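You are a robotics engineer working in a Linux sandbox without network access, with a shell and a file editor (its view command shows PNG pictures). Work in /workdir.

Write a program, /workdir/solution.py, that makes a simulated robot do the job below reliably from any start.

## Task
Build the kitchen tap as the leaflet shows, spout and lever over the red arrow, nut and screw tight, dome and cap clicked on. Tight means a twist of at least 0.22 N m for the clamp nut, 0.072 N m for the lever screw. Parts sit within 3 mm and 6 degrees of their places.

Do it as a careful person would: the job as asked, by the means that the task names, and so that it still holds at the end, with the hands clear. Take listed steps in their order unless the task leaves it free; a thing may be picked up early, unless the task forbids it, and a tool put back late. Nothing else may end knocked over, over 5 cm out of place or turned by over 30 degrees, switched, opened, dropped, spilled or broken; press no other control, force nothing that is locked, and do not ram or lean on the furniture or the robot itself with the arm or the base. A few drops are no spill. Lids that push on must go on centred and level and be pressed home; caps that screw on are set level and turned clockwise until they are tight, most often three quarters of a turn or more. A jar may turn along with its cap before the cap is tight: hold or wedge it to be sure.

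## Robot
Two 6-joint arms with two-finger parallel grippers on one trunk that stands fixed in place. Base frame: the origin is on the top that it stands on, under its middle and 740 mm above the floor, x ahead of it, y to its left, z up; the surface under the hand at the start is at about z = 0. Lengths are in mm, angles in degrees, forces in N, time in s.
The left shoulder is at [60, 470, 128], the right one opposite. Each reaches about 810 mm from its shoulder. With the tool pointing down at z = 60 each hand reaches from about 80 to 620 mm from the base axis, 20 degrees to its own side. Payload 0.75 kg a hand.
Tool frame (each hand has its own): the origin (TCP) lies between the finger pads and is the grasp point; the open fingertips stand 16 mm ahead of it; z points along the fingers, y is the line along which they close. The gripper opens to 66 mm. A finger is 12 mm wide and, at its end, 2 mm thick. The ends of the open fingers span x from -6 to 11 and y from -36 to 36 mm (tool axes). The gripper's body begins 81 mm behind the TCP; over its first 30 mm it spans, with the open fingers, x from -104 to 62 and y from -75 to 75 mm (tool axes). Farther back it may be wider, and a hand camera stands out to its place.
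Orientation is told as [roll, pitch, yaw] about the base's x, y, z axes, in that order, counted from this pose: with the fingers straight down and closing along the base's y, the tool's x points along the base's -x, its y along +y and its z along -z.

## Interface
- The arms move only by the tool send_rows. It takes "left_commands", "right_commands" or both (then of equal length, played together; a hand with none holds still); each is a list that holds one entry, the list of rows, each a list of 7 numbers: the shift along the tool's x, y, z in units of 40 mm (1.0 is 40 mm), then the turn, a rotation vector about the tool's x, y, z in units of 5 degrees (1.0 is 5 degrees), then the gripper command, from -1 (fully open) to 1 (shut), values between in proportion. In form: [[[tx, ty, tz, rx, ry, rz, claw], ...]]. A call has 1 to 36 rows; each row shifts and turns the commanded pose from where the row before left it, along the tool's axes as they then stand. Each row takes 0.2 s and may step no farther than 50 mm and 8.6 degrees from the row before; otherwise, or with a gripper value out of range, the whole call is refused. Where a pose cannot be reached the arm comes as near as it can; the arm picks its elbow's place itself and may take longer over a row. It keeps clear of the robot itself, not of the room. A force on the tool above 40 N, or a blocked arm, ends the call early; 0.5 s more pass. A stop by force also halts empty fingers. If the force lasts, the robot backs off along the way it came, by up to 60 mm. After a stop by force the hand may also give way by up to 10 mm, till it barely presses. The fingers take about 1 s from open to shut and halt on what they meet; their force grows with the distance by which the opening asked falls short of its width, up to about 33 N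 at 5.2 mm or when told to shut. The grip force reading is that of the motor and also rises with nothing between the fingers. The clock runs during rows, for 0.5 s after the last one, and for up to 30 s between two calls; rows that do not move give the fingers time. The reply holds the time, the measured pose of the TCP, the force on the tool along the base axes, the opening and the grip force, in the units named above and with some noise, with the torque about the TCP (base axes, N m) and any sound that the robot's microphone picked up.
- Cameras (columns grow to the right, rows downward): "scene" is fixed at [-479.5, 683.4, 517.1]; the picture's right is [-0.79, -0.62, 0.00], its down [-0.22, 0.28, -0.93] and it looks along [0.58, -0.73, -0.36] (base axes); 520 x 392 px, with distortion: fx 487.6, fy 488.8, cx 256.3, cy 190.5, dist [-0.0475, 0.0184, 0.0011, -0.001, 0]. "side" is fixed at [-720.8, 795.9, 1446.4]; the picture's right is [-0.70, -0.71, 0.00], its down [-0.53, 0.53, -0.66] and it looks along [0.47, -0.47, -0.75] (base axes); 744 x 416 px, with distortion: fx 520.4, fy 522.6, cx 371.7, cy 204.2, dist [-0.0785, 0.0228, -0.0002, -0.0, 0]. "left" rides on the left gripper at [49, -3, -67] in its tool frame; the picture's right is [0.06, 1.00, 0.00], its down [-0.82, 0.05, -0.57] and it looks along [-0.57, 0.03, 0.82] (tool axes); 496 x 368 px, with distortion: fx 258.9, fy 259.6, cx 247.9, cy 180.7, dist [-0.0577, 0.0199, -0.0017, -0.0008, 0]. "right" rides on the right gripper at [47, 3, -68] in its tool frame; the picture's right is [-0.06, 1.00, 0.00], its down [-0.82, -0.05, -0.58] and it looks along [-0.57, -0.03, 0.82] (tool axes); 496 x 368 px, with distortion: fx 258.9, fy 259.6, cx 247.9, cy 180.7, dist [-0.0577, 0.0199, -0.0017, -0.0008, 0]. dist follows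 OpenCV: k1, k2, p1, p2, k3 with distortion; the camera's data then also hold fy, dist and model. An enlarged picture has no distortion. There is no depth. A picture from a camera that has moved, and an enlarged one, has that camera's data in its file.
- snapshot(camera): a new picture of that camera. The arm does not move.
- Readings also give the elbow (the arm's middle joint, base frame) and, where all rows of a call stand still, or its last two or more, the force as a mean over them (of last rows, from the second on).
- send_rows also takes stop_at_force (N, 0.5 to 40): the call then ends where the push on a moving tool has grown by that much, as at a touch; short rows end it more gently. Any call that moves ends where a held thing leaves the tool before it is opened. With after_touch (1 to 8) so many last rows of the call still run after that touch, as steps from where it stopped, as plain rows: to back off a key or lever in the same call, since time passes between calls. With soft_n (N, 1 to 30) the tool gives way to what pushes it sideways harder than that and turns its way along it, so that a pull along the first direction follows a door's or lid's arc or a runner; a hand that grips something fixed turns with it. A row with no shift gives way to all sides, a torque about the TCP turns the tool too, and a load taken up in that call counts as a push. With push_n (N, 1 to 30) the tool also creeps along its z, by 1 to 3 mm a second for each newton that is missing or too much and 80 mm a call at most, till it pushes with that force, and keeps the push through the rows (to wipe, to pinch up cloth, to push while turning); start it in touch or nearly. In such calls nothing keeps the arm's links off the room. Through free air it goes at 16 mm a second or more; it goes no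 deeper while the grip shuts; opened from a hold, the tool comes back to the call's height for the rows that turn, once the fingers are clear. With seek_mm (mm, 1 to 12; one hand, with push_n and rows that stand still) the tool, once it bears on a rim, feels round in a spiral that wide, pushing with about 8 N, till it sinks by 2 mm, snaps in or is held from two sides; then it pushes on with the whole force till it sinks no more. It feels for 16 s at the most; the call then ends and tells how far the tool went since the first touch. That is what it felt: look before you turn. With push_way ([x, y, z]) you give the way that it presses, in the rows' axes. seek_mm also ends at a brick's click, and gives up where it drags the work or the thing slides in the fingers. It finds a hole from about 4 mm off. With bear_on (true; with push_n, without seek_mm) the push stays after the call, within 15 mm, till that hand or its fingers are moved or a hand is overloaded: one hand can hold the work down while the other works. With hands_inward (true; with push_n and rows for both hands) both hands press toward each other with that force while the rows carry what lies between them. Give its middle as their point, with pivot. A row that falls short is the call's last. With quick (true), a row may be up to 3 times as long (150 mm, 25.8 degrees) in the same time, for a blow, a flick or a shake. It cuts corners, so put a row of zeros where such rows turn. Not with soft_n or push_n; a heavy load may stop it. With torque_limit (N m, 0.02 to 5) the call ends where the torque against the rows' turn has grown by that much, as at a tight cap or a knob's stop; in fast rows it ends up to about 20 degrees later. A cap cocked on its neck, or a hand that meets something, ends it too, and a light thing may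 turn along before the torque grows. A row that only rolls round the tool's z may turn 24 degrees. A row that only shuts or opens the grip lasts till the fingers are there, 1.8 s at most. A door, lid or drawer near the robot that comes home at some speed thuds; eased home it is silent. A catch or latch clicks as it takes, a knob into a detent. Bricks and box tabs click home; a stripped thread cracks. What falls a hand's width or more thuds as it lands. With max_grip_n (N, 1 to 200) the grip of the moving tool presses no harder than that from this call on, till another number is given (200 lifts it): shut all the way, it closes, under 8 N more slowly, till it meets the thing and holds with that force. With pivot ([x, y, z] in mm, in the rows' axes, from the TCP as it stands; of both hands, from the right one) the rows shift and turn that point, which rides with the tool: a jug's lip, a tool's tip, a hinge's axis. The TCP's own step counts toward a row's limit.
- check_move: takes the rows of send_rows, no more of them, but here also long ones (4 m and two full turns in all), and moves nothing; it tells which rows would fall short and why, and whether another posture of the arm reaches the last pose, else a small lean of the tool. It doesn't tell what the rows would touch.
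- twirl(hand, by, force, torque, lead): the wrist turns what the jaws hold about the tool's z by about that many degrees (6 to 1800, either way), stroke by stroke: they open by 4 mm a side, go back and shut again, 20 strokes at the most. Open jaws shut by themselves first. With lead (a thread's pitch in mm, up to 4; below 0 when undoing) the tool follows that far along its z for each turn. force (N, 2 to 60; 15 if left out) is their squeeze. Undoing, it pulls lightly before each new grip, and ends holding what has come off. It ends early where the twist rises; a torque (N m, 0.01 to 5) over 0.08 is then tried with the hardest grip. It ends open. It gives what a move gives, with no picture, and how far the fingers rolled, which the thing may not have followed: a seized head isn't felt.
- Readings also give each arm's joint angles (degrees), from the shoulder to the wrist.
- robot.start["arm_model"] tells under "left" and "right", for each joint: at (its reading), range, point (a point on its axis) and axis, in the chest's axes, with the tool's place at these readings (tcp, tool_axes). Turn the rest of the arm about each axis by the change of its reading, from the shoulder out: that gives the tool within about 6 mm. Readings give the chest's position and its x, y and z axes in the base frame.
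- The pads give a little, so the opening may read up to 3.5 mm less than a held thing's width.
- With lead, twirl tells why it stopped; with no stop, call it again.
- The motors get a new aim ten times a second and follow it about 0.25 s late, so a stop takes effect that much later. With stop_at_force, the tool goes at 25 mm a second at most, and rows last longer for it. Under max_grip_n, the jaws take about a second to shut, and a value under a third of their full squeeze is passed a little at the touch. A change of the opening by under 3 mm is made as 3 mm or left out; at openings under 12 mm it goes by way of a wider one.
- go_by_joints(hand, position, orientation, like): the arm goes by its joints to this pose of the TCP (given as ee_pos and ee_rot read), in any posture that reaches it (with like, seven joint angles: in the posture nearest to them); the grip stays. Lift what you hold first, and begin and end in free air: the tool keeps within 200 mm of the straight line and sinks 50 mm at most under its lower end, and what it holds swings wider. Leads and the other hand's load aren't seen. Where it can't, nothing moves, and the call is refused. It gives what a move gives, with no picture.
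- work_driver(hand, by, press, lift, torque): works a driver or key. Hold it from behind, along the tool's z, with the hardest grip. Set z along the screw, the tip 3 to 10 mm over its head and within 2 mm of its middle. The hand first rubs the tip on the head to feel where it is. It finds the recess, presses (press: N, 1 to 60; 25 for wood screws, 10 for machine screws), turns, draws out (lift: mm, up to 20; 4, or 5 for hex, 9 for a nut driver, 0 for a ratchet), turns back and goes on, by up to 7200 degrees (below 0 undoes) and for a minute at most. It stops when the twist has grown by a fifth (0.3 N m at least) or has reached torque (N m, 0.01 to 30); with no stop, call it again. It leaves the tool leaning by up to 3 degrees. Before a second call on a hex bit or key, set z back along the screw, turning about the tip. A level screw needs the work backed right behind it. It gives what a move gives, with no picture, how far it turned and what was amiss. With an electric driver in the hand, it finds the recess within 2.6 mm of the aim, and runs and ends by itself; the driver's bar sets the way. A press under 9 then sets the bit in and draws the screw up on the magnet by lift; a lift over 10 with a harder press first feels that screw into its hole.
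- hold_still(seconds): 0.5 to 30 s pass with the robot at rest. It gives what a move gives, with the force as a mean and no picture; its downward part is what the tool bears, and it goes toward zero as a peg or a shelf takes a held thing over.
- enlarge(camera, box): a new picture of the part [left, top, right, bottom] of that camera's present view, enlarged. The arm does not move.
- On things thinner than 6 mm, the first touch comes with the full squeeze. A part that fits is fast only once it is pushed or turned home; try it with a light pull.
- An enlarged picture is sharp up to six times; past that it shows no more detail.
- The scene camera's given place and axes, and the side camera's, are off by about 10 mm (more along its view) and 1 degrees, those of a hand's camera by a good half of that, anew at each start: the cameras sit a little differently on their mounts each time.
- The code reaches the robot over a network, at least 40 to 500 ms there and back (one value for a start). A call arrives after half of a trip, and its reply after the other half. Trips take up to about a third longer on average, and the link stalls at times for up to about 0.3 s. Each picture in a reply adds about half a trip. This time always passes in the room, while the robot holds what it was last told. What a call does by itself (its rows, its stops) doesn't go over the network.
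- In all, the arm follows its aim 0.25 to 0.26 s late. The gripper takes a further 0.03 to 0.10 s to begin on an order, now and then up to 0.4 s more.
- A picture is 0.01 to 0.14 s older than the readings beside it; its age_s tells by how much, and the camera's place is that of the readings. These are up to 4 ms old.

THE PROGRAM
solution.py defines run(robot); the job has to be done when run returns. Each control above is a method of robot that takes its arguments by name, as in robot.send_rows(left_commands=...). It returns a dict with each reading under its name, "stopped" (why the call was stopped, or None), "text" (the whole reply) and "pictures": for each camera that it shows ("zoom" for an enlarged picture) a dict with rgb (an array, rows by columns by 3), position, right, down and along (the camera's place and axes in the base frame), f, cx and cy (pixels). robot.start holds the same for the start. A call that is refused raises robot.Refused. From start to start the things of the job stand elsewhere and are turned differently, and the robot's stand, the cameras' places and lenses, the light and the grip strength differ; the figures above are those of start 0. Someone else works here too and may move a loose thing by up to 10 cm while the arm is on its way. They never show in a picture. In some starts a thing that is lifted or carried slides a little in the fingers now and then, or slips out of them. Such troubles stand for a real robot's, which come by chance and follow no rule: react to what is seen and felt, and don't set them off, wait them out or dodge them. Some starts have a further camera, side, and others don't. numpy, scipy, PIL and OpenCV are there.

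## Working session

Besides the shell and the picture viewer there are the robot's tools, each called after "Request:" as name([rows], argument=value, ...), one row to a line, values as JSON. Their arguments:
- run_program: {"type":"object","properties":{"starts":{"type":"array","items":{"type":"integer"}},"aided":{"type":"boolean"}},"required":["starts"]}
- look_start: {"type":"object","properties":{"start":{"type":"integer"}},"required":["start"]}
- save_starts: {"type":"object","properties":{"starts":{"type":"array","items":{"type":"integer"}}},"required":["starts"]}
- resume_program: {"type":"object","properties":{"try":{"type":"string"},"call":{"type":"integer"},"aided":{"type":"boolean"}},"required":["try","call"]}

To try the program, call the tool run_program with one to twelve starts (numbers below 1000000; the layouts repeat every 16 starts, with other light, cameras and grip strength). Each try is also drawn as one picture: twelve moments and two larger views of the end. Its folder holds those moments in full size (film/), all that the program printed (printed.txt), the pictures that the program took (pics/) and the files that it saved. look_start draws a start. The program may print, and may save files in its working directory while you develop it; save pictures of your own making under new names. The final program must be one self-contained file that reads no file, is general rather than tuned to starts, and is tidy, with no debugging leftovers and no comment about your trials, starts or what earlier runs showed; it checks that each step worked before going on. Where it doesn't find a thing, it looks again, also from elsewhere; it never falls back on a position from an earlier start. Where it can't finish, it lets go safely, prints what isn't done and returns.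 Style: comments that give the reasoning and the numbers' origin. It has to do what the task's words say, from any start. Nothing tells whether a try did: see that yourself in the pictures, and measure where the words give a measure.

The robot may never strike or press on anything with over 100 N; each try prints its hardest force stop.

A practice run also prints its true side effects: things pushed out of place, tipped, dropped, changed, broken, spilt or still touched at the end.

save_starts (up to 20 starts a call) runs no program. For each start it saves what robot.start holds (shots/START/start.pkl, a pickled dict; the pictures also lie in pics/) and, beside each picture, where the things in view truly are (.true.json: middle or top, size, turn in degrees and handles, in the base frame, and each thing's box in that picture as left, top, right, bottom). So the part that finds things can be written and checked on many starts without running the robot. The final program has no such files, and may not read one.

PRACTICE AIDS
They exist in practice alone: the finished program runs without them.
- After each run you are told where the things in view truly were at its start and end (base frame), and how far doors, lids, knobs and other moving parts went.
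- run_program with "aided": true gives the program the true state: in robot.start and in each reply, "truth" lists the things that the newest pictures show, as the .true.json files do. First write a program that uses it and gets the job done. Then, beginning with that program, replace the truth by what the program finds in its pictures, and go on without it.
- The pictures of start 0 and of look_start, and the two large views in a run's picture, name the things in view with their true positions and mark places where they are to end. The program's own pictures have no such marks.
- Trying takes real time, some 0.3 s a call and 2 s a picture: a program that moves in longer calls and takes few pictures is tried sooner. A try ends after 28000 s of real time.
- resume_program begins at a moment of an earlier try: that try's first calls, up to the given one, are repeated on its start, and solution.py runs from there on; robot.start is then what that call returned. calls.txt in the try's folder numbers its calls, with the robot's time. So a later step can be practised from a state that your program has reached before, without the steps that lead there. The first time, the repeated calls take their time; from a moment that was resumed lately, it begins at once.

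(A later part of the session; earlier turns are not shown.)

```bash
cd /workdir && wc -l src/*.py dev/*.py
```

```text
    12 src/00_head.py
    89 src/10_geometry.py
    60 src/20_chain.py
   240 src/30_arm.py
   220 src/40_vision.py
    65 src/45_shapes.py
   178 src/46_parts.py
   118 src/50_calib.py
    97 src/60_room.py
   131 src/70_cell.py
    31 src/75_survey.py
   171 src/80_handling.py
   285 src/90_job.py
    27 dev/aid.py
    15 dev/aims.py
    85 dev/base0.py
    95 dev/dbg.py
    32 dev/dims.py
    26 dev/e1.py
    14 dev/e2.py
    28 dev/e3.py
    13 dev/e4.py
    31 dev/e5.py
     2 dev/ed.py
    28 dev/feas.py
    21 dev/jt.py
  1697 dev/lib.py
    25 dev/mkres.py
    28 dev/off.py
    32 dev/ol.py
    15 dev/plot.py
    23 dev/pv.py
    16 dev/res.py
    39 dev/smoke.py
    93 dev/st1.py
    20 dev/st2.py
    51 dev/st3.py
    15 dev/sv.py
    26 dev/tr.py
    13 dev/tw.py
     3 dev/x1.py
    27 dev/x2.py
    14 dev/x3.py
    14 dev/x4.py
  4265 total
```

```bash
cd /workdir && cat src/00_head.py src/10_geometry.py src/20_chain.py src/30_arm.py
```

```text
"""Builds the kitchen tap."""
import collections
import copy
import functools
import itertools
import math

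import cv2
import numpy as np
from scipy import ndimage
from scipy.spatial import cKDTree
from scipy.spatial.transform import Rotation


# ---------------------------------------------------------------- geometry
# Poses are 4x4 matrices, lengths mm, angles degrees.

X, Y, Z = np.eye(3)


def unit(v):
    return v / np.maximum(np.linalg.norm(v, axis=-1, keepdims=True), 1e-9)


def wrap(angle, period=360):
    return (angle + period / 2) % period - period / 2


def rot(vector):
    return cv2.Rodrigues(np.radians(np.asarray(vector, float)))[0]


def rotvec(matrix):
    sine = (matrix[[2, 0, 1], [1, 2, 0]] - matrix[[1, 2, 0], [2, 0, 1]]) / 2
    size = max(math.sqrt(sine @ sine), 1e-12)
    return sine / size * math.degrees(math.atan2(size, (matrix[:3, :3].trace() - 1) / 2))


def pose(rotation=np.eye(3), place=(0, 0, 0)):
    result = np.eye(4)
    result[:3, :3], result[:3, 3] = rotation, place
    return result


def shift(place):
    return pose(place=place)


def turn(vector):
    return pose(rot(vector))


def inv(T):
    return pose(T[:3, :3].T, -T[:3, :3].T @ T[:3, 3])


def apply(T, points):
    return np.asarray(points, float) @ T[:3, :3].T + T[:3, 3]


def from_six(six):
    return pose(rot(six[:3]), six[3:])


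def to_six(T):
    return np.r_[rotvec(T), T[:3, 3]]


def heading(T):
    return math.degrees(math.atan2(T[1, 0], T[0, 0]))


def lean(T):
    return math.degrees(math.acos(np.clip(T[2, 2], -1, 1)))


def compass(angles):
    a = np.radians(angles)
    return np.stack([np.cos(a), np.sin(a), np.zeros_like(a)], -1)


def cross(a, b):
    """np.cross for single vectors, without its overhead."""
    return np.array([a[1] * b[2] - a[2] * b[1], a[2] * b[0] - a[0] * b[2], a[0] * b[1] - a[1] * b[0]])


def swing(axis, a, b):
    """The angle about an axis that takes a towards b."""
    return math.degrees(math.atan2(axis @ cross(a, b), a @ b - (a @ axis) * (b @ axis)))


def jacobian(function, x, step=1e-3):
    value = function(x)
    return value, np.array([(function(x + e * step) - value) / step for e in np.eye(len(x))]).T


DOWN = turn(180 * Y)  # the tool's orientation at roll, pitch, yaw = 0


class Trouble(Exception):
    """A step did not work out; its caller may try again in another way."""


# ---------------------------------------------------------------- kinematics

JOINTS = [0, 1, 3, 4, 5, 6]  # the third of the seven reported angles is a dummy


class Chain:
    """An arm as its motors report it: waist, shoulder, elbow and a spherical wrist."""

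    def __init__(self, start, side):
        model = start["arm_model"][side]
        chest = pose(np.array(start["chest axes"]).T, start["chest position"])
        self.home = np.array(model["at"])[JOINTS]
        self.low, self.high = np.array(model["range"])[JOINTS].T
        self.points = apply(chest, np.array(model["point"])[JOINTS])
        self.axes = unit(np.array(model["axis"])[JOINTS] @ chest[:3, :3].T)
        tool = chest @ pose(np.array(model["tool_axes"]).T, model["tcp"])
        self.tool = pose(Rotation.from_matrix(tool[:3, :3]).as_matrix(), tool[:3, 3])
        self.shoulder = self.points[1]
        self.wrist_in_tool = apply(inv(self.tool), self.points[4])

    def links(self, q):
        """How each link has moved since the start."""
        moved, result = np.eye(4), []
        for axis, point, angle in zip(self.axes, self.points, q - self.home):
            R = rot(axis * angle)
            moved = moved @ pose(R, point - R @ point)
            result.append(moved)
        return result

    def forward(self, q):
        return self.links(q)[-1] @ self.tool

    def inverse(self, T):
        """Joint angles for a pose, elbow up and wrist unflipped; None beyond reach."""
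        a = self.axes
        upper, fore = self.points[2] - self.shoulder, self.points[4] - self.points[2]
        wrist = apply(T, self.wrist_in_tool) - self.shoulder
        bend = (wrist @ wrist - upper @ upper - fore @ fore) / (2 * math.sqrt((upper @ upper) * (fore @ fore)))
        if abs(bend) > 1:
            return None
        d = np.zeros(6)
        d[0] = swing(a[0], upper + fore, wrist)
        d[2] = math.degrees(math.acos(bend)) - swing(a[2], upper, fore)
        waist, elbow = rot(a[0] * d[0]), rot(a[2] * d[2])
        d[1] = swing(a[1], upper + elbow @ fore, waist.T @ wrist)
        rest = (waist @ rot(a[1] * d[1]) @ elbow).T @ T[:3, :3] @ self.tool[:3, :3].T
        d[4] = math.degrees(math.acos(np.clip(a[3] @ rest @ self.tool[:3, 2], -1, 1)))
        at_home = swing(a[4], a[3], self.tool[:3, 2])
        d[4] = math.copysign(d[4], at_home) - at_home
        pitch = rot(a[4] * d[4])
        d[3] = swing(a[3], pitch @ a[5], rest @ a[5])
        d[5] = swing(a[5], a[4], (rot(a[3] * d[3]) @ pitch).T @ rest @ a[4])
        return wrap(self.home + d)

    def allows(self, q, spare=3.0):
        """Inside the joint ranges, and off the straight elbow (11 degrees) and the straight wrist."""
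        return (q is not None and (q > self.low + spare).all() and (q < self.high - spare).all()
                and q[2] > 18 and q[4] > 14)


# ---------------------------------------------------------------- one arm

# What the readings do not know: the base's tilt and shift, the six joints' zero errors, and the
# camera's tilt and shift on its mount. These are their likely sizes, from the robot's description.
ERROR_SPREAD = np.array([0.6] * 3 + [4.0] * 3 + [1.2, 1.0, 1.0, 3.0, 2.5, 3.0] + [0.6] * 3 + [6, 6, 12])
FULL_OPENING = 66.0
SHOULDER = np.eye(6)[1]
TOUCH = 6.5  # friction alone makes Fz read up to 4 N while the hand sinks
TIP = np.array([3.7, 0, 15.8])  # midway between the fingertips, which end a little off the tool's axis


def camera_pose(picture):
    axes = np.array([picture["right"], picture["down"], picture["along"]]).T
    return pose(Rotation.from_matrix(axes).as_matrix(), picture["position"])


class Arm:
    """Moves one arm by true poses. q holds the joint angles as read, aim those commanded."""

    def __init__(self, robot, side):
        self.robot, self.side = robot, side
        self.chain = Chain(robot.start, side)
        self.lens = robot.start["pictures"][side]
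        self.told_mount = inv(self.chain.tool) @ camera_pose(self.lens)
        self.set_errors(np.zeros(len(ERROR_SPREAD)))
        self.heard, self.slipped = "", False
        self.read(robot.start)
        self.aim, self.slack = self.q.copy(), True  # slack: the shoulder may be anywhere in its play
        self.opening = FULL_OPENING
        self.part, self.held = None, None  # what is in the fingers, and its pose in the tool's frame

    def set_errors(self, errors):
        self.errors = errors
        self.base = shift(self.chain.shoulder) @ from_six(errors[:6]) @ shift(-self.chain.shoulder)
        self.zeros = errors[6:12]
        self.mount = self.told_mount @ from_six(errors[12:])

    def tool_at(self, q):
        return self.base @ self.chain.forward(q + self.zeros)

    @property
    def tool(self):
        return self.tool_at(self.q)

    @property
    def clicked(self):
        return "snap" in self.heard or "click" in self.heard

    @property
    def holding(self):
        return self.part is not None and not self.slipped and abs(self.width + 1 - self.part.span) < 4

    @property
    def twist(self):
        """The torque against a clockwise turn. About the tool's own axis, only the last joint's friction shows."""
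        return -self.moment @ self.chain.forward(self.q)[:3, 2]

    def solve(self, T, spare=3.0):
        """Joint readings at which the tool truly has this pose, or None."""
        q = self.chain.inverse(inv(self.base) @ T)
        q = None if q is None else q - self.zeros
        return q if self.chain.allows(q, spare) else None

    def joints_from(self, told):
        """Poses are reported finer than joint angles, except where the elbow is nearly straight."""
        q = self.chain.inverse(told)
        return q if q is not None and np.abs(q - self.q).max() < 3 else self.q

    def joints_of(self, picture):
        return self.joints_from(camera_pose(picture) @ inv(self.told_mount))

    def read(self, reply):
        side = self.side
        self.q = np.array(reply[side + "_joint angles"])[JOINTS]
        attitude = Rotation.from_euler("xyz", reply[side + "_ee_rot"], degrees=True).as_matrix()
        self.q = self.joints_from(pose(attitude, reply[side + "_ee_pos"]) @ DOWN)
        self.force = np.array(reply.get(side + "_mean force", reply[side + "_force"]))
        self.moment = np.array(reply[side + "_moment"])
        self.width = reply[side + "_width"]
        self.heard += reply.get("heard", "")

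    def steps(self, path):
        poses = [self.chain.forward(q) for q in path]
        return np.array([to_six(inv(a) @ b) for a, b in zip(poses, poses[1:])])

    def send(self, aims, speed=40.0, rest=0, **options):
        """Command a line of joint angles at so many mm a row. Returns why it ended early, or None."""
        path = [self.aim]
        for aim in aims:
            last = path[-1]
            turns, shifts = np.linalg.norm(self.steps(np.linspace(last, aim, 9)).reshape(8, 2, 3), axis=2).max(0) * 8
            size = max(shifts, 5.5 * turns, 5.5 * np.abs(aim - last).max())
            count = max(1, math.ceil(size / speed))  # 40 mm go with 7.3 degrees, under a row's 50 and 8.6
            path += list(np.linspace(last, aim, count + 1)[1:])
        return self.play(self.steps(path + [path[-1]] * rest), path[-1], **options)

    def play(self, steps, aim, **options):
        self.slack = True
        claw = 1 - 2 * self.opening / FULL_OPENING
        rows = [np.r_[step[3:] / 40, step[:3] / 5, claw].tolist() for step in steps]
        for first in range(0, len(rows), 36):
            reply = self.robot.send_rows(**{self.side + "_commands": [rows[first:first + 36]]}, **options)
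            self.read(reply)
            why = reply["stopped"] or ("out of reach" if "out of reach" in reply["text"] else None)
            if why:
                self.aim = self.q.copy()  # the robot does the same
                self.slipped |= "left the tool" in why
                return why
        self.aim = aim
        return None

    def roll(self, angle, step=20, **options):
        """Turn the last joint alone, clockwise as seen along the fingers; its reading then falls."""
        count = max(1, math.ceil(abs(angle) / step))
        return self.play([np.r_[0, 0, angle / count, 0, 0, 0]] * count, self.aim - np.eye(6)[5] * angle, **options)

    def hoist(self, q):
        """A command that leaves the tool no lower than q has it, whichever way the shoulder came."""
        return q - SHOULDER * math.hypot(*(apply(self.tool_at(q), self.chain.wrist_in_tool) - self.chain.shoulder)[:2]) / 200

    def follow(self, path):
        """Go through these joint angles, in free air."""
        why = self.send([self.hoist(q) for q in path], 28 if self.part else 40)
        if why:
            raise Trouble(f"the {self.side} arm was stopped on its way: {why}")

    def levers(self, point):
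        """How the tool turns and a point of it moves for a degree of each joint."""
        at, columns = apply(self.tool, point), []
        for link, axis, on_axis in zip(self.chain.links(self.q + self.zeros), self.chain.axes, self.chain.points):
            axis = (self.base @ link)[:3, :3] @ axis
            columns.append(np.r_[axis, np.radians(cross(axis, at - apply(self.base @ link, on_axis)))])
        return np.array(columns).T

    def change_for(self, move, twist=(0, 0, 0), point=TIP):
        """The change of joint angles that shifts a point of the tool and turns the tool about it."""
        at = apply(self.tool, point)
        now, then = (self.chain.inverse(inv(self.base) @ T @ self.tool)
                     for T in (np.eye(4), shift(at + move) @ turn(twist) @ shift(-at)))
        if now is None or then is None:
            raise Trouble(f"the {self.side} arm is at the end of its reach")
        return wrap(then - now)

    def nudge(self, move, twist=(0, 0, 0), point=TIP, speed=6.0):
        """A fine move that never takes the shoulder back.

        On the forward side of its play the shoulder's friction bears a push; on the other side
        it gives way at once and tilts the tool.
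        """
        change = self.change_for(move, twist, point)
        if change[1] < 0:
            levers = self.levers(point) * np.c_[[1, 1, 1, 2, 2, 0.5]]
            change = np.insert(np.linalg.lstsq(np.delete(levers, 1, 1), levers @ change, rcond=None)[0], 1, 0)
        if self.slack:
            change[1] += max(0, self.q[1] - self.aim[1] - 0.4)
        why = self.send([self.aim + change], speed)
        self.slack = False
        return why

    def miss(self, T, point=TIP):
        return apply(T, point) - apply(self.tool, point), rotvec(T @ inv(self.tool))

    def settle(self, T, point=TIP, across=0.5, upright=2.0, tries=14):
        """Come down on a pose from above, till a point of the tool is within so many mm of its place."""
        for _ in range(tries):
            move, twist = self.miss(T, point)
            if math.hypot(*move[:2]) < across and move[2] > -upright and np.linalg.norm(twist) < 0.6 + across / 2:
                return True
            gain = 0.8 if move[2] < -8 else 0.55
            move[2] = min(0, move[2] + 1.2)  # the arm creeps on by that much
            if self.nudge(move * gain, twist * gain, point) or self.force[2] > 2 * TOUCH:
                raise Trouble(f"the {self.side} hand met something on its way down")
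        return False

    def sink(self, T, point, step, force):
        """Lower a point of the tool onto its place in T, or till Fz reads that force. Returns the mm left."""
        behind = 0.0
        while True:
            move, twist = self.miss(T, point)
            if move[2] > -0.5 or self.force[2] > force or behind > 4 + force / 2:
                return -move[2]
            down = min(step, 0.3 - move[2])
            aside = (move - move.clip(-0.2, 0.2)).clip(-1.2, 1.2) / 2  # a stuck joint that is pushed on jumps
            if self.nudge(np.r_[aside[:2], -down], twist.clip(-1, 1) * 0.3, point):
                return -self.miss(T, point)[0][2]
            behind = max(0.0, 0.9 * behind + down - (self.miss(T, point)[0][2] - move[2]))

    def press(self, point, force):
        """Bear straight down till Fz reads that force. Shoulder and elbow give about 0.25 degrees per N m."""
        for _ in range(12):
            if self.force[2] > force - 1 or self.clicked:
                break
            torques = -np.degrees(self.levers(point)[5]) / 1000 * min(6, force - self.force[2])
            if self.send([self.aim + torques * [0, 0.12, 0.25, 0, 0, 0]], 4):
                break

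    def relax(self):
        """Stop pushing; otherwise the hand would plunge as the fingers open."""
        self.send([self.q - 0.6 * SHOULDER], 6)

    def steady(self):
        """Put the shoulder in the middle of its play, where it does not creep."""
        self.send([np.where(SHOULDER, (self.q + self.hoist(self.q)) / 2, self.aim)], 12)

    def lift(self, rise):
        path = raised(self, self.q, self.tool[2, 3] + rise, 12)
        return self.send([self.hoist(q) for q in path[1:]], 14)

    def grip(self, opening, rest=3, **options):
        self.opening = float(np.clip(opening, 0, FULL_OPENING))
        self.send([], rest=rest, **options)

    def resync(self):
        """After the robot's own routines the command is unknown; only this call sets it outright."""
        aim = self.q - 0.6 * SHOULDER
        T = self.chain.forward(aim)
        attitude = Rotation.from_matrix((T @ DOWN)[:3, :3]).as_euler("xyz", degrees=True)
        self.read(self.robot.go_by_joints(hand=self.side, position=T[:3, 3].tolist(), orientation=attitude.tolist(),
                                          like=np.insert(aim, 2, 0).tolist()))
        self.aim = aim

    def picture(self, low, high):
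        """An enlarged picture of the view between two corners, given as shares of its size."""
        box = np.round(np.array([low, high]) * self.lens["rgb"].shape[1::-1]).astype(int)
        return View(self, self.robot.enlarge(camera=self.side, box=box.ravel().tolist())["pictures"]["zoom"])

    def look(self, points, margin=10.0):
        """A picture enlarged on these points, with a margin in mm."""
        size = np.array(self.lens["rgb"].shape[1::-1])
        seen = apply(inv(self.tool @ self.mount), np.atleast_2d(points))
        depth = np.maximum(seen[:, 2:], 20)
        flat = seen[:, :2] / depth
        flat = flat * (1 + self.lens["dist"][0] * np.minimum((flat ** 2).sum(1, keepdims=True), 1))
        at, pad = [self.lens["cx"], self.lens["cy"]] + self.lens["f"] * flat, self.lens["f"] * margin / depth
        low, high = ((at - pad).min(0) / size).clip(0, 1), ((at + pad).max(0) / size).clip(0, 1)
        half = max((high - low).max(), 1 / 6) / 2  # no detail is gained past six times
        middle = np.clip((low + high) / 2, half, 1 - half)
        return self.picture(middle - half, middle + half)
```

```bash
cd /workdir && cat src/40_vision.py src/45_shapes.py src/46_parts.py
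```

```text
# ---------------------------------------------------------------- fitting outlines to pictures

# An edge is told by a step in one mix of red, green and blue, which is higher inside the thing.
# Chrome takes any colour, so there a step of any kind counts.
ANY = np.zeros(3)
RED = np.array([1.0, -1.0, 0.0])
YELLOW = np.array([0.5, 0.5, -1.0])
PALE = np.array([0.7, 0.3, 0.0])
DARK = np.array([0.0, -0.4, -0.6])
BLUE = np.array([-1.0, -0.3, 0.8])
DIRECTIONS = 12  # edge directions told apart in coarse searches


class View:
    """One undistorted picture of a hand camera, with the joint angles at which it was taken."""

    def __init__(self, arm, picture):
        self.arm, self.q, self.width = arm, arm.joints_of(picture), arm.width
        self.part, self.held = arm.part, arm.held
        self.rgb = np.ascontiguousarray(picture["rgb"])
        self.f, self.centre = picture["f"], np.array([picture["cx"], picture["cy"]])
        self.size = np.array(self.rgb.shape[1::-1])

    @property
    def camera(self):
        """Worked out anew each time, so that old pictures gain from a later calibration."""
        return self.arm.tool_at(self.q) @ self.arm.mount

    def pixels(self, in_camera):
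        return self.centre + self.f * in_camera[..., :2] / np.maximum(in_camera[..., 2:], 1.0)

    def project(self, points):
        return self.pixels(apply(inv(self.camera), points))

    def rays(self, pixels):
        flat = (np.asarray(pixels, float) - self.centre) / self.f
        return unit(np.concatenate([flat, np.ones_like(flat[..., :1])], -1) @ self.camera[:3, :3].T)

    def on_level(self, pixels, height):
        eye, rays = self.camera[:3, 3], self.rays(pixels)
        return eye + rays * (height - eye[2]) / np.minimum(rays[..., 2:], -1e-3)

    def shows(self, pixels, border=3):
        return ((pixels > border) & (pixels < self.size - 1 - border)).all(-1)

    def reduced(self, point, scale):
        """The same view shrunk, if need be, till a pixel is so many mm at that point."""
        factor = np.linalg.norm(point - self.camera[:3, 3]) / (self.f * scale)
        if factor > 0.9:
            return self
        small = copy.copy(self)
        small.rgb = cv2.resize(self.rgb, None, fx=factor, fy=factor, interpolation=cv2.INTER_AREA)
        small.f, small.centre = self.f * factor, (self.centre + 0.5) * factor - 0.5
        small.size = np.array(small.rgb.shape[1::-1])
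        return small

    def smooth(self):
        return cv2.GaussianBlur(self.rgb.astype(np.float32), (0, 0), 0.8)

    def mask_of(self, solids):
        """The pixels covered by convex solids, each given by points in the camera's frame."""
        mask = np.zeros(self.rgb.shape[:2], np.uint8)
        for solid in solids:
            corners = np.clip(self.pixels(solid), -5000, 5000)
            cv2.fillConvexPoly(mask, cv2.convexHull(np.round(corners).astype(np.int32)), 1)
        return mask

    def fingers(self, sought=None):
        """The pixels hidden by the fingers, and by what they hold unless that is the part sought."""
        solids = finger_solids(self.width)
        if self.part and self.part is not sought:
            solids += [apply(self.held, solid) for solid in self.part.solids]
        mask = self.mask_of([apply(inv(self.arm.mount), solid) for solid in solids])
        return cv2.dilate(mask, np.ones((7, 7), np.uint8))


class Outline:
    """Points along a thing's visible edges: place, direction, outward side and kind of edge."""

    def __init__(self):
        self.rows = np.zeros((0, 4, 3))

    def add(self, points, along, outward, mix):
        self.rows = np.concatenate([self.rows, np.stack(np.broadcast_arrays(points, along, outward, mix), 1)])

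    def line(self, a, b, outward, mix, count):
        a, b = np.asarray(a, float), np.asarray(b, float)
        self.add(a + (b - a) * np.linspace(0.12, 0.88, count)[:, None], unit(b - a), outward, mix)

    def circle(self, radius, height, mix, angles, outward=1):
        spokes = compass(angles)
        self.add(spokes * radius + Z * height, compass(angles + 90), spokes * outward, mix)

    def flanks(self, radius, low, high, eye, mix, count):
        """The two lines along which an upright cylinder turns away from the eye."""
        distance = math.hypot(*eye[:2])
        if distance > 1.5 * radius:
            spread = math.degrees(math.acos(radius / distance))
            for spoke in compass(swing(Z, X, eye) + np.array([spread, -spread])):
                self.line(spoke * radius + Z * low, spoke * radius + Z * high, spoke, mix, count)

    def keep(self, which):
        self.rows = self.rows[which]
        return self

    @property
    def points(self):
        return self.rows[:, 0]


class Overlay:
    """An outline laid over one picture."""

    def __init__(self, view, camera, outline, hidden):
        self.view, self.to_camera, self.outline, self.hidden = view, inv(camera), outline, hidden
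        self.image = view.smooth()
        self.slopes = np.stack([cv2.Sobel(self.image, cv2.CV_32F, *d, ksize=3) / 8 for d in ((1, 0), (0, 1))])
        # Most of any picture is plain, so the median slope is the camera's grain.
        self.grain = max(0.8, float(np.median(np.linalg.norm(self.slopes[0, ::3, ::3], axis=-1))))

    def lay(self, T):
        """Model points in sight, their pixels, outward normals in the picture and colour mixes."""
        relative = self.to_camera @ T
        points, along, outward, mix = self.outline(inv(relative)[:3, 3]).rows.transpose(1, 0, 2)
        at, ahead, outside = (self.view.pixels(apply(relative, points + 0.1 * d)) for d in (0, along, outward))
        normals = unit(ahead - at)[:, ::-1] * [1, -1]
        normals *= np.where(((outside - at) * normals).sum(1, keepdims=True) < 0, -1, 1)
        seen = self.view.shows(at)
        columns, rows = np.round(at[seen]).astype(int).T
        seen[seen] = self.hidden[rows, columns] == 0
        return points[seen], at[seen], normals[seen], mix[seen]

    def edge_maps(self):
        """For each direction, how clearly (0 to 1) each pixel lies on an edge of that direction."""
        return edge_maps(self.slopes, self.grain) * (self.hidden == 0)

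    def slide(self, T, reach):
        """The best place for the outline within reach (mm) across the line of sight, and its score."""
        points, at, normals, _ = self.lay(T)
        if len(at) < 12:
            return T, 0.0
        scale = apply(self.to_camera @ T, points.mean(0))[2] / self.view.f
        span = int(min(reach / scale, 150)) + 1
        votes = np.zeros((2 * span + 1, 2 * span + 1), np.float32)
        for corner, direction in zip(np.round(at).astype(int) - span, direction_of(normals)):
            (left, top), (right, bottom) = np.maximum(corner, 0), np.minimum(corner + 2 * span + 1, self.view.size)
            votes[top - corner[1]:bottom - corner[1], left - corner[0]:right - corner[0]] += \
                self.edge_maps[direction, top:bottom, left:right]
        _, score, _, best = cv2.minMaxLoc(votes)
        return shift((np.array(best) - span) * scale @ self.to_camera[:2, :3]) @ T, score / (len(at) + 10)

    def match(self, T, reach):
        """For each model point, the likeliest edge within reach (pixels) along its normal."""
        points, at, normals, mix = self.lay(T)
        if not len(at):
            return points, at, normals, np.zeros(0)
        steps = np.arange(-reach - 3.5, reach + 3.6, 0.5)
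        lines, aside = at[:, None] + normals[:, None] * steps[:, None], normals[:, None, ::-1] * [1.4, -1.4]
        colours = np.mean([cv2.remap(self.image, (lines + k * aside).astype(np.float32), None, cv2.INTER_LINEAR,
                                     borderMode=cv2.BORDER_REPLICATE) for k in (-1, 0, 1)], 0)  # evens out a thread
        fall = colours[:, :-2] - colours[:, 2:]
        rise = np.where(mix.any(1)[:, None], 1.5 * np.einsum("nsc,nc->ns", fall, mix), np.linalg.norm(fall, axis=2))
        before, here, after, steps = rise[:, 4:-6], rise[:, 5:-5], rise[:, 6:-4], steps[6:-6]
        sharp = here - np.minimum(rise[:, :-10], rise[:, 10:]).clip(0)  # a shadow's slope goes on to both sides
        clarity = np.where((here >= before) & (here > after) & (sharp > 2.5 * self.grain) & (sharp > 0.3 * here),
                           sharp / (np.abs(sharp) + 8 * self.grain), 0)
        pick = np.arange(len(at)), (clarity * np.exp(-0.5 * (steps / reach) ** 2)).argmax(1)
        between = 0.25 * (before[pick] - after[pick]) / np.minimum(before[pick] - 2 * here[pick] + after[pick], -1e-6)
        offsets = steps[pick[1]] + np.clip(between, -0.5, 0.5)
        return points, at + normals * offsets[:, None], normals, clarity[pick]


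def direction_of(normals):
    return np.round(np.arctan2(normals[..., 1], normals[..., 0]) / np.pi * DIRECTIONS).astype(int) % DIRECTIONS


def edge_maps(slopes, grain):
    xx, xy, yy = ((slopes[i] * slopes[j]).sum(-1) for i, j in ((0, 0), (0, 1), (1, 1)))
    energy = xx + yy + 1e-6
    # Dividing by the strongest slope nearby keeps a glaring edge as thin as a faint one.
    clarity = np.sqrt(energy / (cv2.dilate(energy, np.ones((5, 5), np.uint8)) + (5 * grain) ** 2))
    maps = []
    for c, s, _ in compass(np.arange(DIRECTIONS) * 180 / DIRECTIONS).tolist():
        maps.append(clarity * ((c * c * xx + 2 * c * s * xy + s * s * yy) / energy) ** 4)
    return np.array(maps)


Fit = collections.namedtuple("Fit", "pose share count information")


def refine(overlays, T, expected, spread, reaches=(4, 3, 2, 1.5)):
    """Move a pose until its outline lies on the pictures' edges.

    spread tells how far (degrees about, mm along the bench's axes) it may be from the expected one.
    The result's share is the part of the outline in sight that found an edge.
    """
    def varied(six):
        return pose(rot(six[:3]) @ expected[:3, :3], expected[:3, 3] + six[3:])

    def misses(moved):
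        return np.concatenate([((o.view.pixels(apply(o.to_camera @ moved, points)) - found) * normals).sum(1)
                               for o, (points, found, normals, _) in zip(overlays, matches)])

    x, prior = np.r_[rotvec(T @ inv(expected)), (T - expected)[:3, 3]], np.diag(1 / np.square(spread))
    for reach in reaches:
        matches = [overlay.match(varied(x), reach) for overlay in overlays]
        clarity = np.concatenate([match[3] for match in matches])
        if len(clarity) < 12:
            return Fit(T, 0.0, 0, np.zeros((6, 6)))
        for _ in range(3):
            miss, slope = jacobian(lambda six: misses(varied(six)), x)
            weights = clarity / (1 + (miss / (0.3 * reach)) ** 2)
            x = x - np.linalg.solve(slope.T * weights @ slope + prior, slope.T @ (weights * miss) + prior @ x)
    T = varied(x)
    miss, slope = jacobian(lambda six: misses(T @ from_six(six)), np.zeros(6))
    hits = (np.abs(miss) < 1.0) & (clarity > 0)
    return Fit(T, hits.mean(), int(hits.sum()), slope[hits].T @ slope[hits])


# ---------------------------------------------------------------- the stand and the hand

# The stand's frame lies on the bench under the tap body, with x along the red arrow.
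SLAB_TOP, SLAB_BACK, SLAB_FRONT, SLAB_SIDE, SLAB_BEVEL = 50.0, -74.5, 75.5, 55.0, 2.5
BODY_RADIUS, BODY_TOP = 20.5, 124.0
ARROW = np.c_[[67.1, 50.9, 50.9, 37.5, 37.5, 50.9, 50.9], [0, 16, 5.3, 5.3, -5.3, -5.3, -16], [SLAB_TOP] * 7]


def stand_outline(eye):
    outline = Outline()
    for a, b in zip(ARROW, np.roll(ARROW, -1, 0)):
        outline.line(a, b, cross(b - a, Z), RED, int(np.linalg.norm(b - a) / 2.4))
    corners = np.array([(SLAB_FRONT, SLAB_SIDE, SLAB_TOP), (SLAB_BACK, SLAB_SIDE, SLAB_TOP),
                        (SLAB_BACK, -SLAB_SIDE, SLAB_TOP), (SLAB_FRONT, -SLAB_SIDE, SLAB_TOP)])
    for a, b in zip(corners, np.roll(corners, -1, 0)):
        outward = unit(cross(b - a, Z))
        behind = (a - eye) @ outward
        if behind > 0:  # only the far edges stand out against the bench
            bevel = SLAB_BEVEL * (outward if behind > eye[2] - SLAB_TOP else Z)
            outline.line(a - bevel, b - bevel, outward, PALE, 20)
    # Drop what the body hides: lines of sight that pass through it below its top.
    sight = outline.points[:, None] + (eye - outline.points)[:, None] * \
        np.linspace(0, (BODY_TOP + 2 - SLAB_TOP) / max(eye[2] - SLAB_TOP, 80), 30)[:, None]
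    outline.keep(np.hypot(sight[..., 0], sight[..., 1]).min(1) > BODY_RADIUS + 2)
    outline.flanks(BODY_RADIUS, SLAB_TOP, BODY_TOP, eye, YELLOW, 16)
    facing = swing(Z, X, eye)
    spread = math.degrees(math.acos(min(1.0, BODY_RADIUS / math.hypot(*eye[:2]))))
    far_rim = facing + np.linspace(spread + 6, 354 - spread, 30)
    outline.circle(BODY_RADIUS, BODY_TOP, YELLOW, far_rim[np.abs(wrap(far_rim - 180)) > 16])  # but for the notch
    if spread > 50:
        outline.circle(BODY_RADIUS, SLAB_TOP, YELLOW, facing + np.linspace(6 - spread, spread - 6, 20))
    return outline


# A fingertip ends 15.8 mm ahead of the TCP and spans x from -1.3 to 8.7, so its middle is off the tool's axis.
TIP_Z, TIP_FAR, TIP_NEAR, TIP_THICKNESS = 15.8, -1.3, 8.7, 1.6
FINGER_TAPER = [0.38, 0.2, 0.11, 0.42]  # growth per mm behind the tip: far side, camera side, inner face, back


def finger_section(width, back):
    """Corners of the +y finger some mm behind its tip: far inner, near inner, near outer, far outer."""
    far, near = TIP_FAR - FINGER_TAPER[0] * back, TIP_NEAR + FINGER_TAPER[1] * back
    inner = width / 2 + FINGER_TAPER[2] * back
    outer = width / 2 + TIP_THICKNESS + FINGER_TAPER[3] * min(back, 56)
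    return np.c_[[far, near, near, far], [inner, inner, outer, outer], np.full(4, TIP_Z - back)]


def finger_solids(width):
    """Each finger as two convex pieces: the blade, and the knuckle beside the camera."""
    blade = np.vstack([finger_section(width, back) for back in (0, 56, 75)])
    knuckle = np.vstack([finger_section(width, 54), finger_section(width, 64) + 9 * X,
                         finger_section(width, 76) + 6 * X])
    return [solid * [1, side, 1] for solid in (blade, knuckle) for side in (1, -1)]


def finger_outline(width):
    outline = Outline()
    for side in (1, -1):
        tip, root = (finger_section(width, back) * [1, side, 1] for back in (0, 14))
        outline.line(tip[0], tip[1], -side * Y, DARK, 14)
        outline.line(tip[0], root[0], -side * Y, DARK, 14)
        outline.line(tip[2], root[2], X, DARK, 14)
    return outline


# ---------------------------------------------------------------- the parts

class Prism:
    """A piece of a part, upright in its own frame: round (a radius) or flat-sided (corners).

    edges names those that show well. A chrome wall mirrors the bench, so its foot does not.
    """

    def __init__(self, section, low, high, edges, mix=ANY, hole=False, frame=np.eye(4)):
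        self.low, self.high, self.edges, self.mix, self.hole, self.frame = low, high, edges, mix, hole, frame
        self.radius = section if np.isscalar(section) else None
        self.corners = compass(np.arange(0, 360, 15)) * section if self.radius else section
        sides = np.roll(self.corners, -1, 0) - self.corners
        self.normals = unit(np.cross(sides, Z))
        if self.radius:
            angles = np.linspace(0, 360, 20 + 4 * int(section / 3), endpoint=False)
            self.rim = compass(angles) * section, compass(angles + 90), compass(angles)
        else:
            counts = np.clip(np.linalg.norm(sides, axis=1) / 3, 4, 40).astype(int)
            which, part = np.array([(k, (i + 0.5) / n) for k, n in enumerate(counts) for i in range(n)]).T
            which = which.astype(int)
            self.rim = self.corners[which] + sides[which] * part[:, None], unit(sides)[which], self.normals[which]

    @property
    def hull(self):
        return apply(self.frame, np.vstack([self.corners + Z * self.low, self.corners + Z * self.high]))

    def skin(self):
        """Points all over its wall and top."""
        heights = np.linspace(self.low, self.high, 2 + int((self.high - self.low) / 4))
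        return apply(self.frame, np.vstack([self.rim[0] + Z * height for height in heights]
                                           + [self.rim[0] * share + Z * self.high for share in np.arange(0, 1, 0.125)]))

    def holds(self, points):
        """Which points are inside; a margin of 0.15 mm keeps an edge from hiding itself."""
        local, margin = apply(inv(self.frame), points), -0.15 if self.hole else 0.15
        inside = (local[:, 2] > self.low + margin) & (local[:, 2] < self.high - margin)
        if self.radius:
            inside &= local[:, 0] ** 2 + local[:, 1] ** 2 < (self.radius - margin) ** 2
        else:
            inside[inside] = (local[inside] @ self.normals.T < (self.corners * self.normals).sum(1) - margin).all(1)
        return inside

    def outline(self, eye):
        eye, outline = apply(inv(self.frame), eye), Outline()
        points, along, outward = self.rim
        for name, height, facing in (("top", self.high, eye[2] > self.high), ("foot", self.low, eye[2] < self.low)):
            if name in self.edges:
                side = -outward if self.hole else outward
                between_faces = (((eye - points) * side).sum(1) > 0) == facing
                outline.add(points + Z * height, along, side, np.where(between_faces[:, None], ANY, self.mix))
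        if "sides" in self.edges:
            count = int(np.clip((self.high - self.low) / min(2.5, (self.radius or 9) / 2.5), 4, 24))
            if self.radius:
                outline.flanks(self.radius, self.low, self.high, eye, self.mix, count)
            else:
                facing = ((eye - self.corners) * self.normals).sum(1) > 0
                for corner in self.corners[facing != np.roll(facing, 1)]:
                    outline.line(corner + Z * self.low, corner + Z * self.high, corner - self.corners.mean(0),
                                 self.mix, count)
        outline.rows[:, :3] = outline.rows[:, :3] @ self.frame[:3, :3].T
        outline.rows[:, 0] += self.frame[:3, 3]
        return outline


def box(back, front, side):
    return np.array([(front, side, 0), (back, side, 0), (back, -side, 0), (front, -side, 0)], float)


def twelve_sided(radius):
    return compass(np.arange(15, 360, 30)) * radius


SIGHT_STEPS = np.r_[0.6, np.arange(1.5, 30, 1.5), np.arange(30, 120, 3)]


class Part:
    """A part in the frame it has on the tap: the origin under its hub, x along the arrow."""

    def __init__(self, name, pieces, seat, entry, grip, yaws=range(0, 360, 15), period=0, detail=0.25, rests=((0, 0),)):
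        self.name, self.pieces = name, pieces
        self.seat, self.entry = seat, entry  # the origin's height when home, and where it first meets the tap
        self.span, self.waist, self.bite = grip  # its width and height where gripped; how far the tips reach past
        self.yaws = yaws  # the turns at which it can be gripped
        self.period = period  # the turn after which it looks the same again; 0 for a round part
        self.detail = detail  # mm to a pixel for fitting it
        self.rests = [shift(Z * height) @ turn(Y * tilt) for height, tilt in rests]  # how it can lie on the bench
        self.solids = [piece.hull for piece in pieces if not piece.hole]
        self.corners = np.vstack(self.solids)
        self.skin = np.vstack([piece.skin() for piece in pieces if not piece.hole])
        self.skin = self.skin[np.unique(np.round(self.skin / 3), axis=0, return_index=True)[1]]

    def holds(self, points):
        inside = np.zeros(len(points), bool)
        for piece in self.pieces:
            inside[piece.holds(points)] = not piece.hole
        return inside

    def hides(self, points, eye):
        sight = points[:, None] + unit(eye - points)[:, None] * SIGHT_STEPS[:, None]
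        return self.holds(sight.reshape(-1, 3)).reshape(sight.shape[:2]).any(1)

    def outline(self, eye):
        outline = Outline()
        outline.rows = np.concatenate([piece.outline(eye).rows for piece in self.pieces if piece.edges])
        return outline.keep(~self.hides(outline.points, eye))


BODY = Prism(BODY_RADIUS, SLAB_TOP, BODY_TOP, "")
SLAB = Prism(box(SLAB_BACK, SLAB_FRONT, SLAB_SIDE), 0, SLAB_TOP, "")
BASE_RING = Part("base ring", [
    Prism(28.0, 0, 10, "top"), Prism(22.6, 9.4, 10, "top", hole=True), Prism(21.45, 0, 9.15, "top", hole=True),
], seat=50, entry=124, grip=(54, 7, 4.5))
SPOUT = Part("spout", [
    Prism(25.9, 0, 48, "top"), Prism(9, 30, 185, "sides", frame=shift(Z * 16) @ turn(Y * 72)),
    Prism(10, 52, 80, "", frame=shift(X * 181)), Prism(21.3, 0, 48, "top", hole=True),
], seat=59, entry=124, grip=(50, 45, 3.5), yaws=(90, 270), period=360, detail=0.35, rests=((6.3, 14), (0, 0)))
SLIP_RING = Part("slip ring", [
    Prism(26.0, 0, 5, "top foot"), Prism(21.4, 0, 5, "top", hole=True),
], seat=107, entry=124, grip=(50, 4.5, 3.5), rests=((0, 0), (12, 0)))
CARTRIDGE = Part("cartridge", [
    Prism(17.5, 0, 33.5, "top foot sides"), Prism(12.1, 33.5, 48, "top foot sides"),
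    Prism(box(-4.75, 4.75, 4.75), 48, 66, "top foot sides", YELLOW),
    Prism(box(-20.5, -17, 3), 23, 33, "top foot sides", RED),
], seat=91, entry=124, grip=(24, 42, 5), period=360)
NUT = Part("clamp nut", [
    Prism(twelve_sided(24.4), 0, 14, "top foot sides", YELLOW), Prism(twelve_sided(13.35), 0, 14, "top", hole=True),
], seat=115, entry=124, grip=(47, 8, 5), yaws=range(0, 360, 30), period=30)
DOME = Part("dome", [
    Prism(27.9, 0, 17.9, "top"), Prism(24.8, 17, 23, "top"), Prism(14.3, 0, 25, "top", hole=True),
], seat=111.5, entry=129, grip=(54, 13, 5))
LEVER = Part("lever", [
    Prism(18.5, 0, 16.5, ""), Prism(17.6, 16, 18, "top"), Prism(box(17, 84.7, 8), 7, 13, "top"),
    Prism(box(17, 82.2, 5.6), 12, 15.5, "top"), Prism(2.8, 0, 18, "top", hole=True),
], seat=144, entry=157, grip=(37, 10, 5), yaws=(0, 30, 150, 180, 210, 330), period=360, rests=((1.9, 6), (0, 0)))
SCREW = Part("screw", [
    Prism(4.3, 0, 3, "foot sides"), Prism(3.55, 2.8, 4.1, "top"), Prism(2.3, -13.1, 0, "sides"),
    Prism(1.85, -13.8, -13.1, "foot"),
], seat=162, entry=171.3, grip=(8.6, 1.5, 2.6), yaws=(0, 12, -12), rests=((4.2, 80),))
CAP = Part("cap", [Prism(10.95, 0, 8.5, "top foot sides")], seat=162, entry=166, grip=(22, 6.5, 4), detail=0.18)
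PARTS = [BASE_RING, SPOUT, SLIP_RING, CARTRIDGE, NUT, DOME, LEVER, SCREW, CAP]  # in the leaflet's order


def before(part):
    return PARTS[:PARTS.index(part)]


def built_on(part):
    """The part together with what is on the tap before it, which hides some of its edges."""
    under = [(BODY, 0)] + [(piece, other.seat) for other in before(part) for piece in other.pieces if not piece.hole]
    whole = copy.copy(part)
    whole.pieces = part.pieces + [Prism(piece.radius or piece.corners, piece.low, piece.high, "",
                                        frame=shift(Z * (seat - part.seat)) @ piece.frame) for piece, seat in under]
    return whole


def fit_part(view, part, guesses, reach, spread):
    """The pose near any of the guesses at which the part's outline best matches the picture."""
    coarse, fine = (Overlay(v, v.camera, part.outline, v.fingers(part))
                    for v in (view.reduced(guesses[0][:3, 3], part.detail * k) for k in (3, 1)))
    starts = sorted((coarse.slide(T, reach) + (T,) for T in guesses), key=lambda start: -start[1])[:3]
    fits = [refine([fine], refine([coarse], T, guess, spread, (3, 2)).pose, guess, spread) for T, _, guess in starts]
    return max(fits + [refine([fine], guesses[0], guesses[0], spread)], key=worth)


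def worth(fit):
    return fit.count * fit.share


def fit_on_tap(view, part, home):
    """The part's pose on the tap, where it may have stuck at any height above its seat."""
    rises = np.arange(-2, min(part.entry - part.seat, 30) + 4, 2)
    turns = [turn(Z * yaw) @ turn(Y * droop) for yaw in (range(-12, 13, 4) if part.period else (0,))
             for droop in ((0, 4) if part is LEVER else (0,))]  # the lever droops till its screw is tight
    guesses = [shift(Z * rise) @ home @ turned for rise in rises for turned in turns]
    return fit_part(view, built_on(part), [home] + guesses, 1.5, [3, 3, 10, 1, 1, 3])
```

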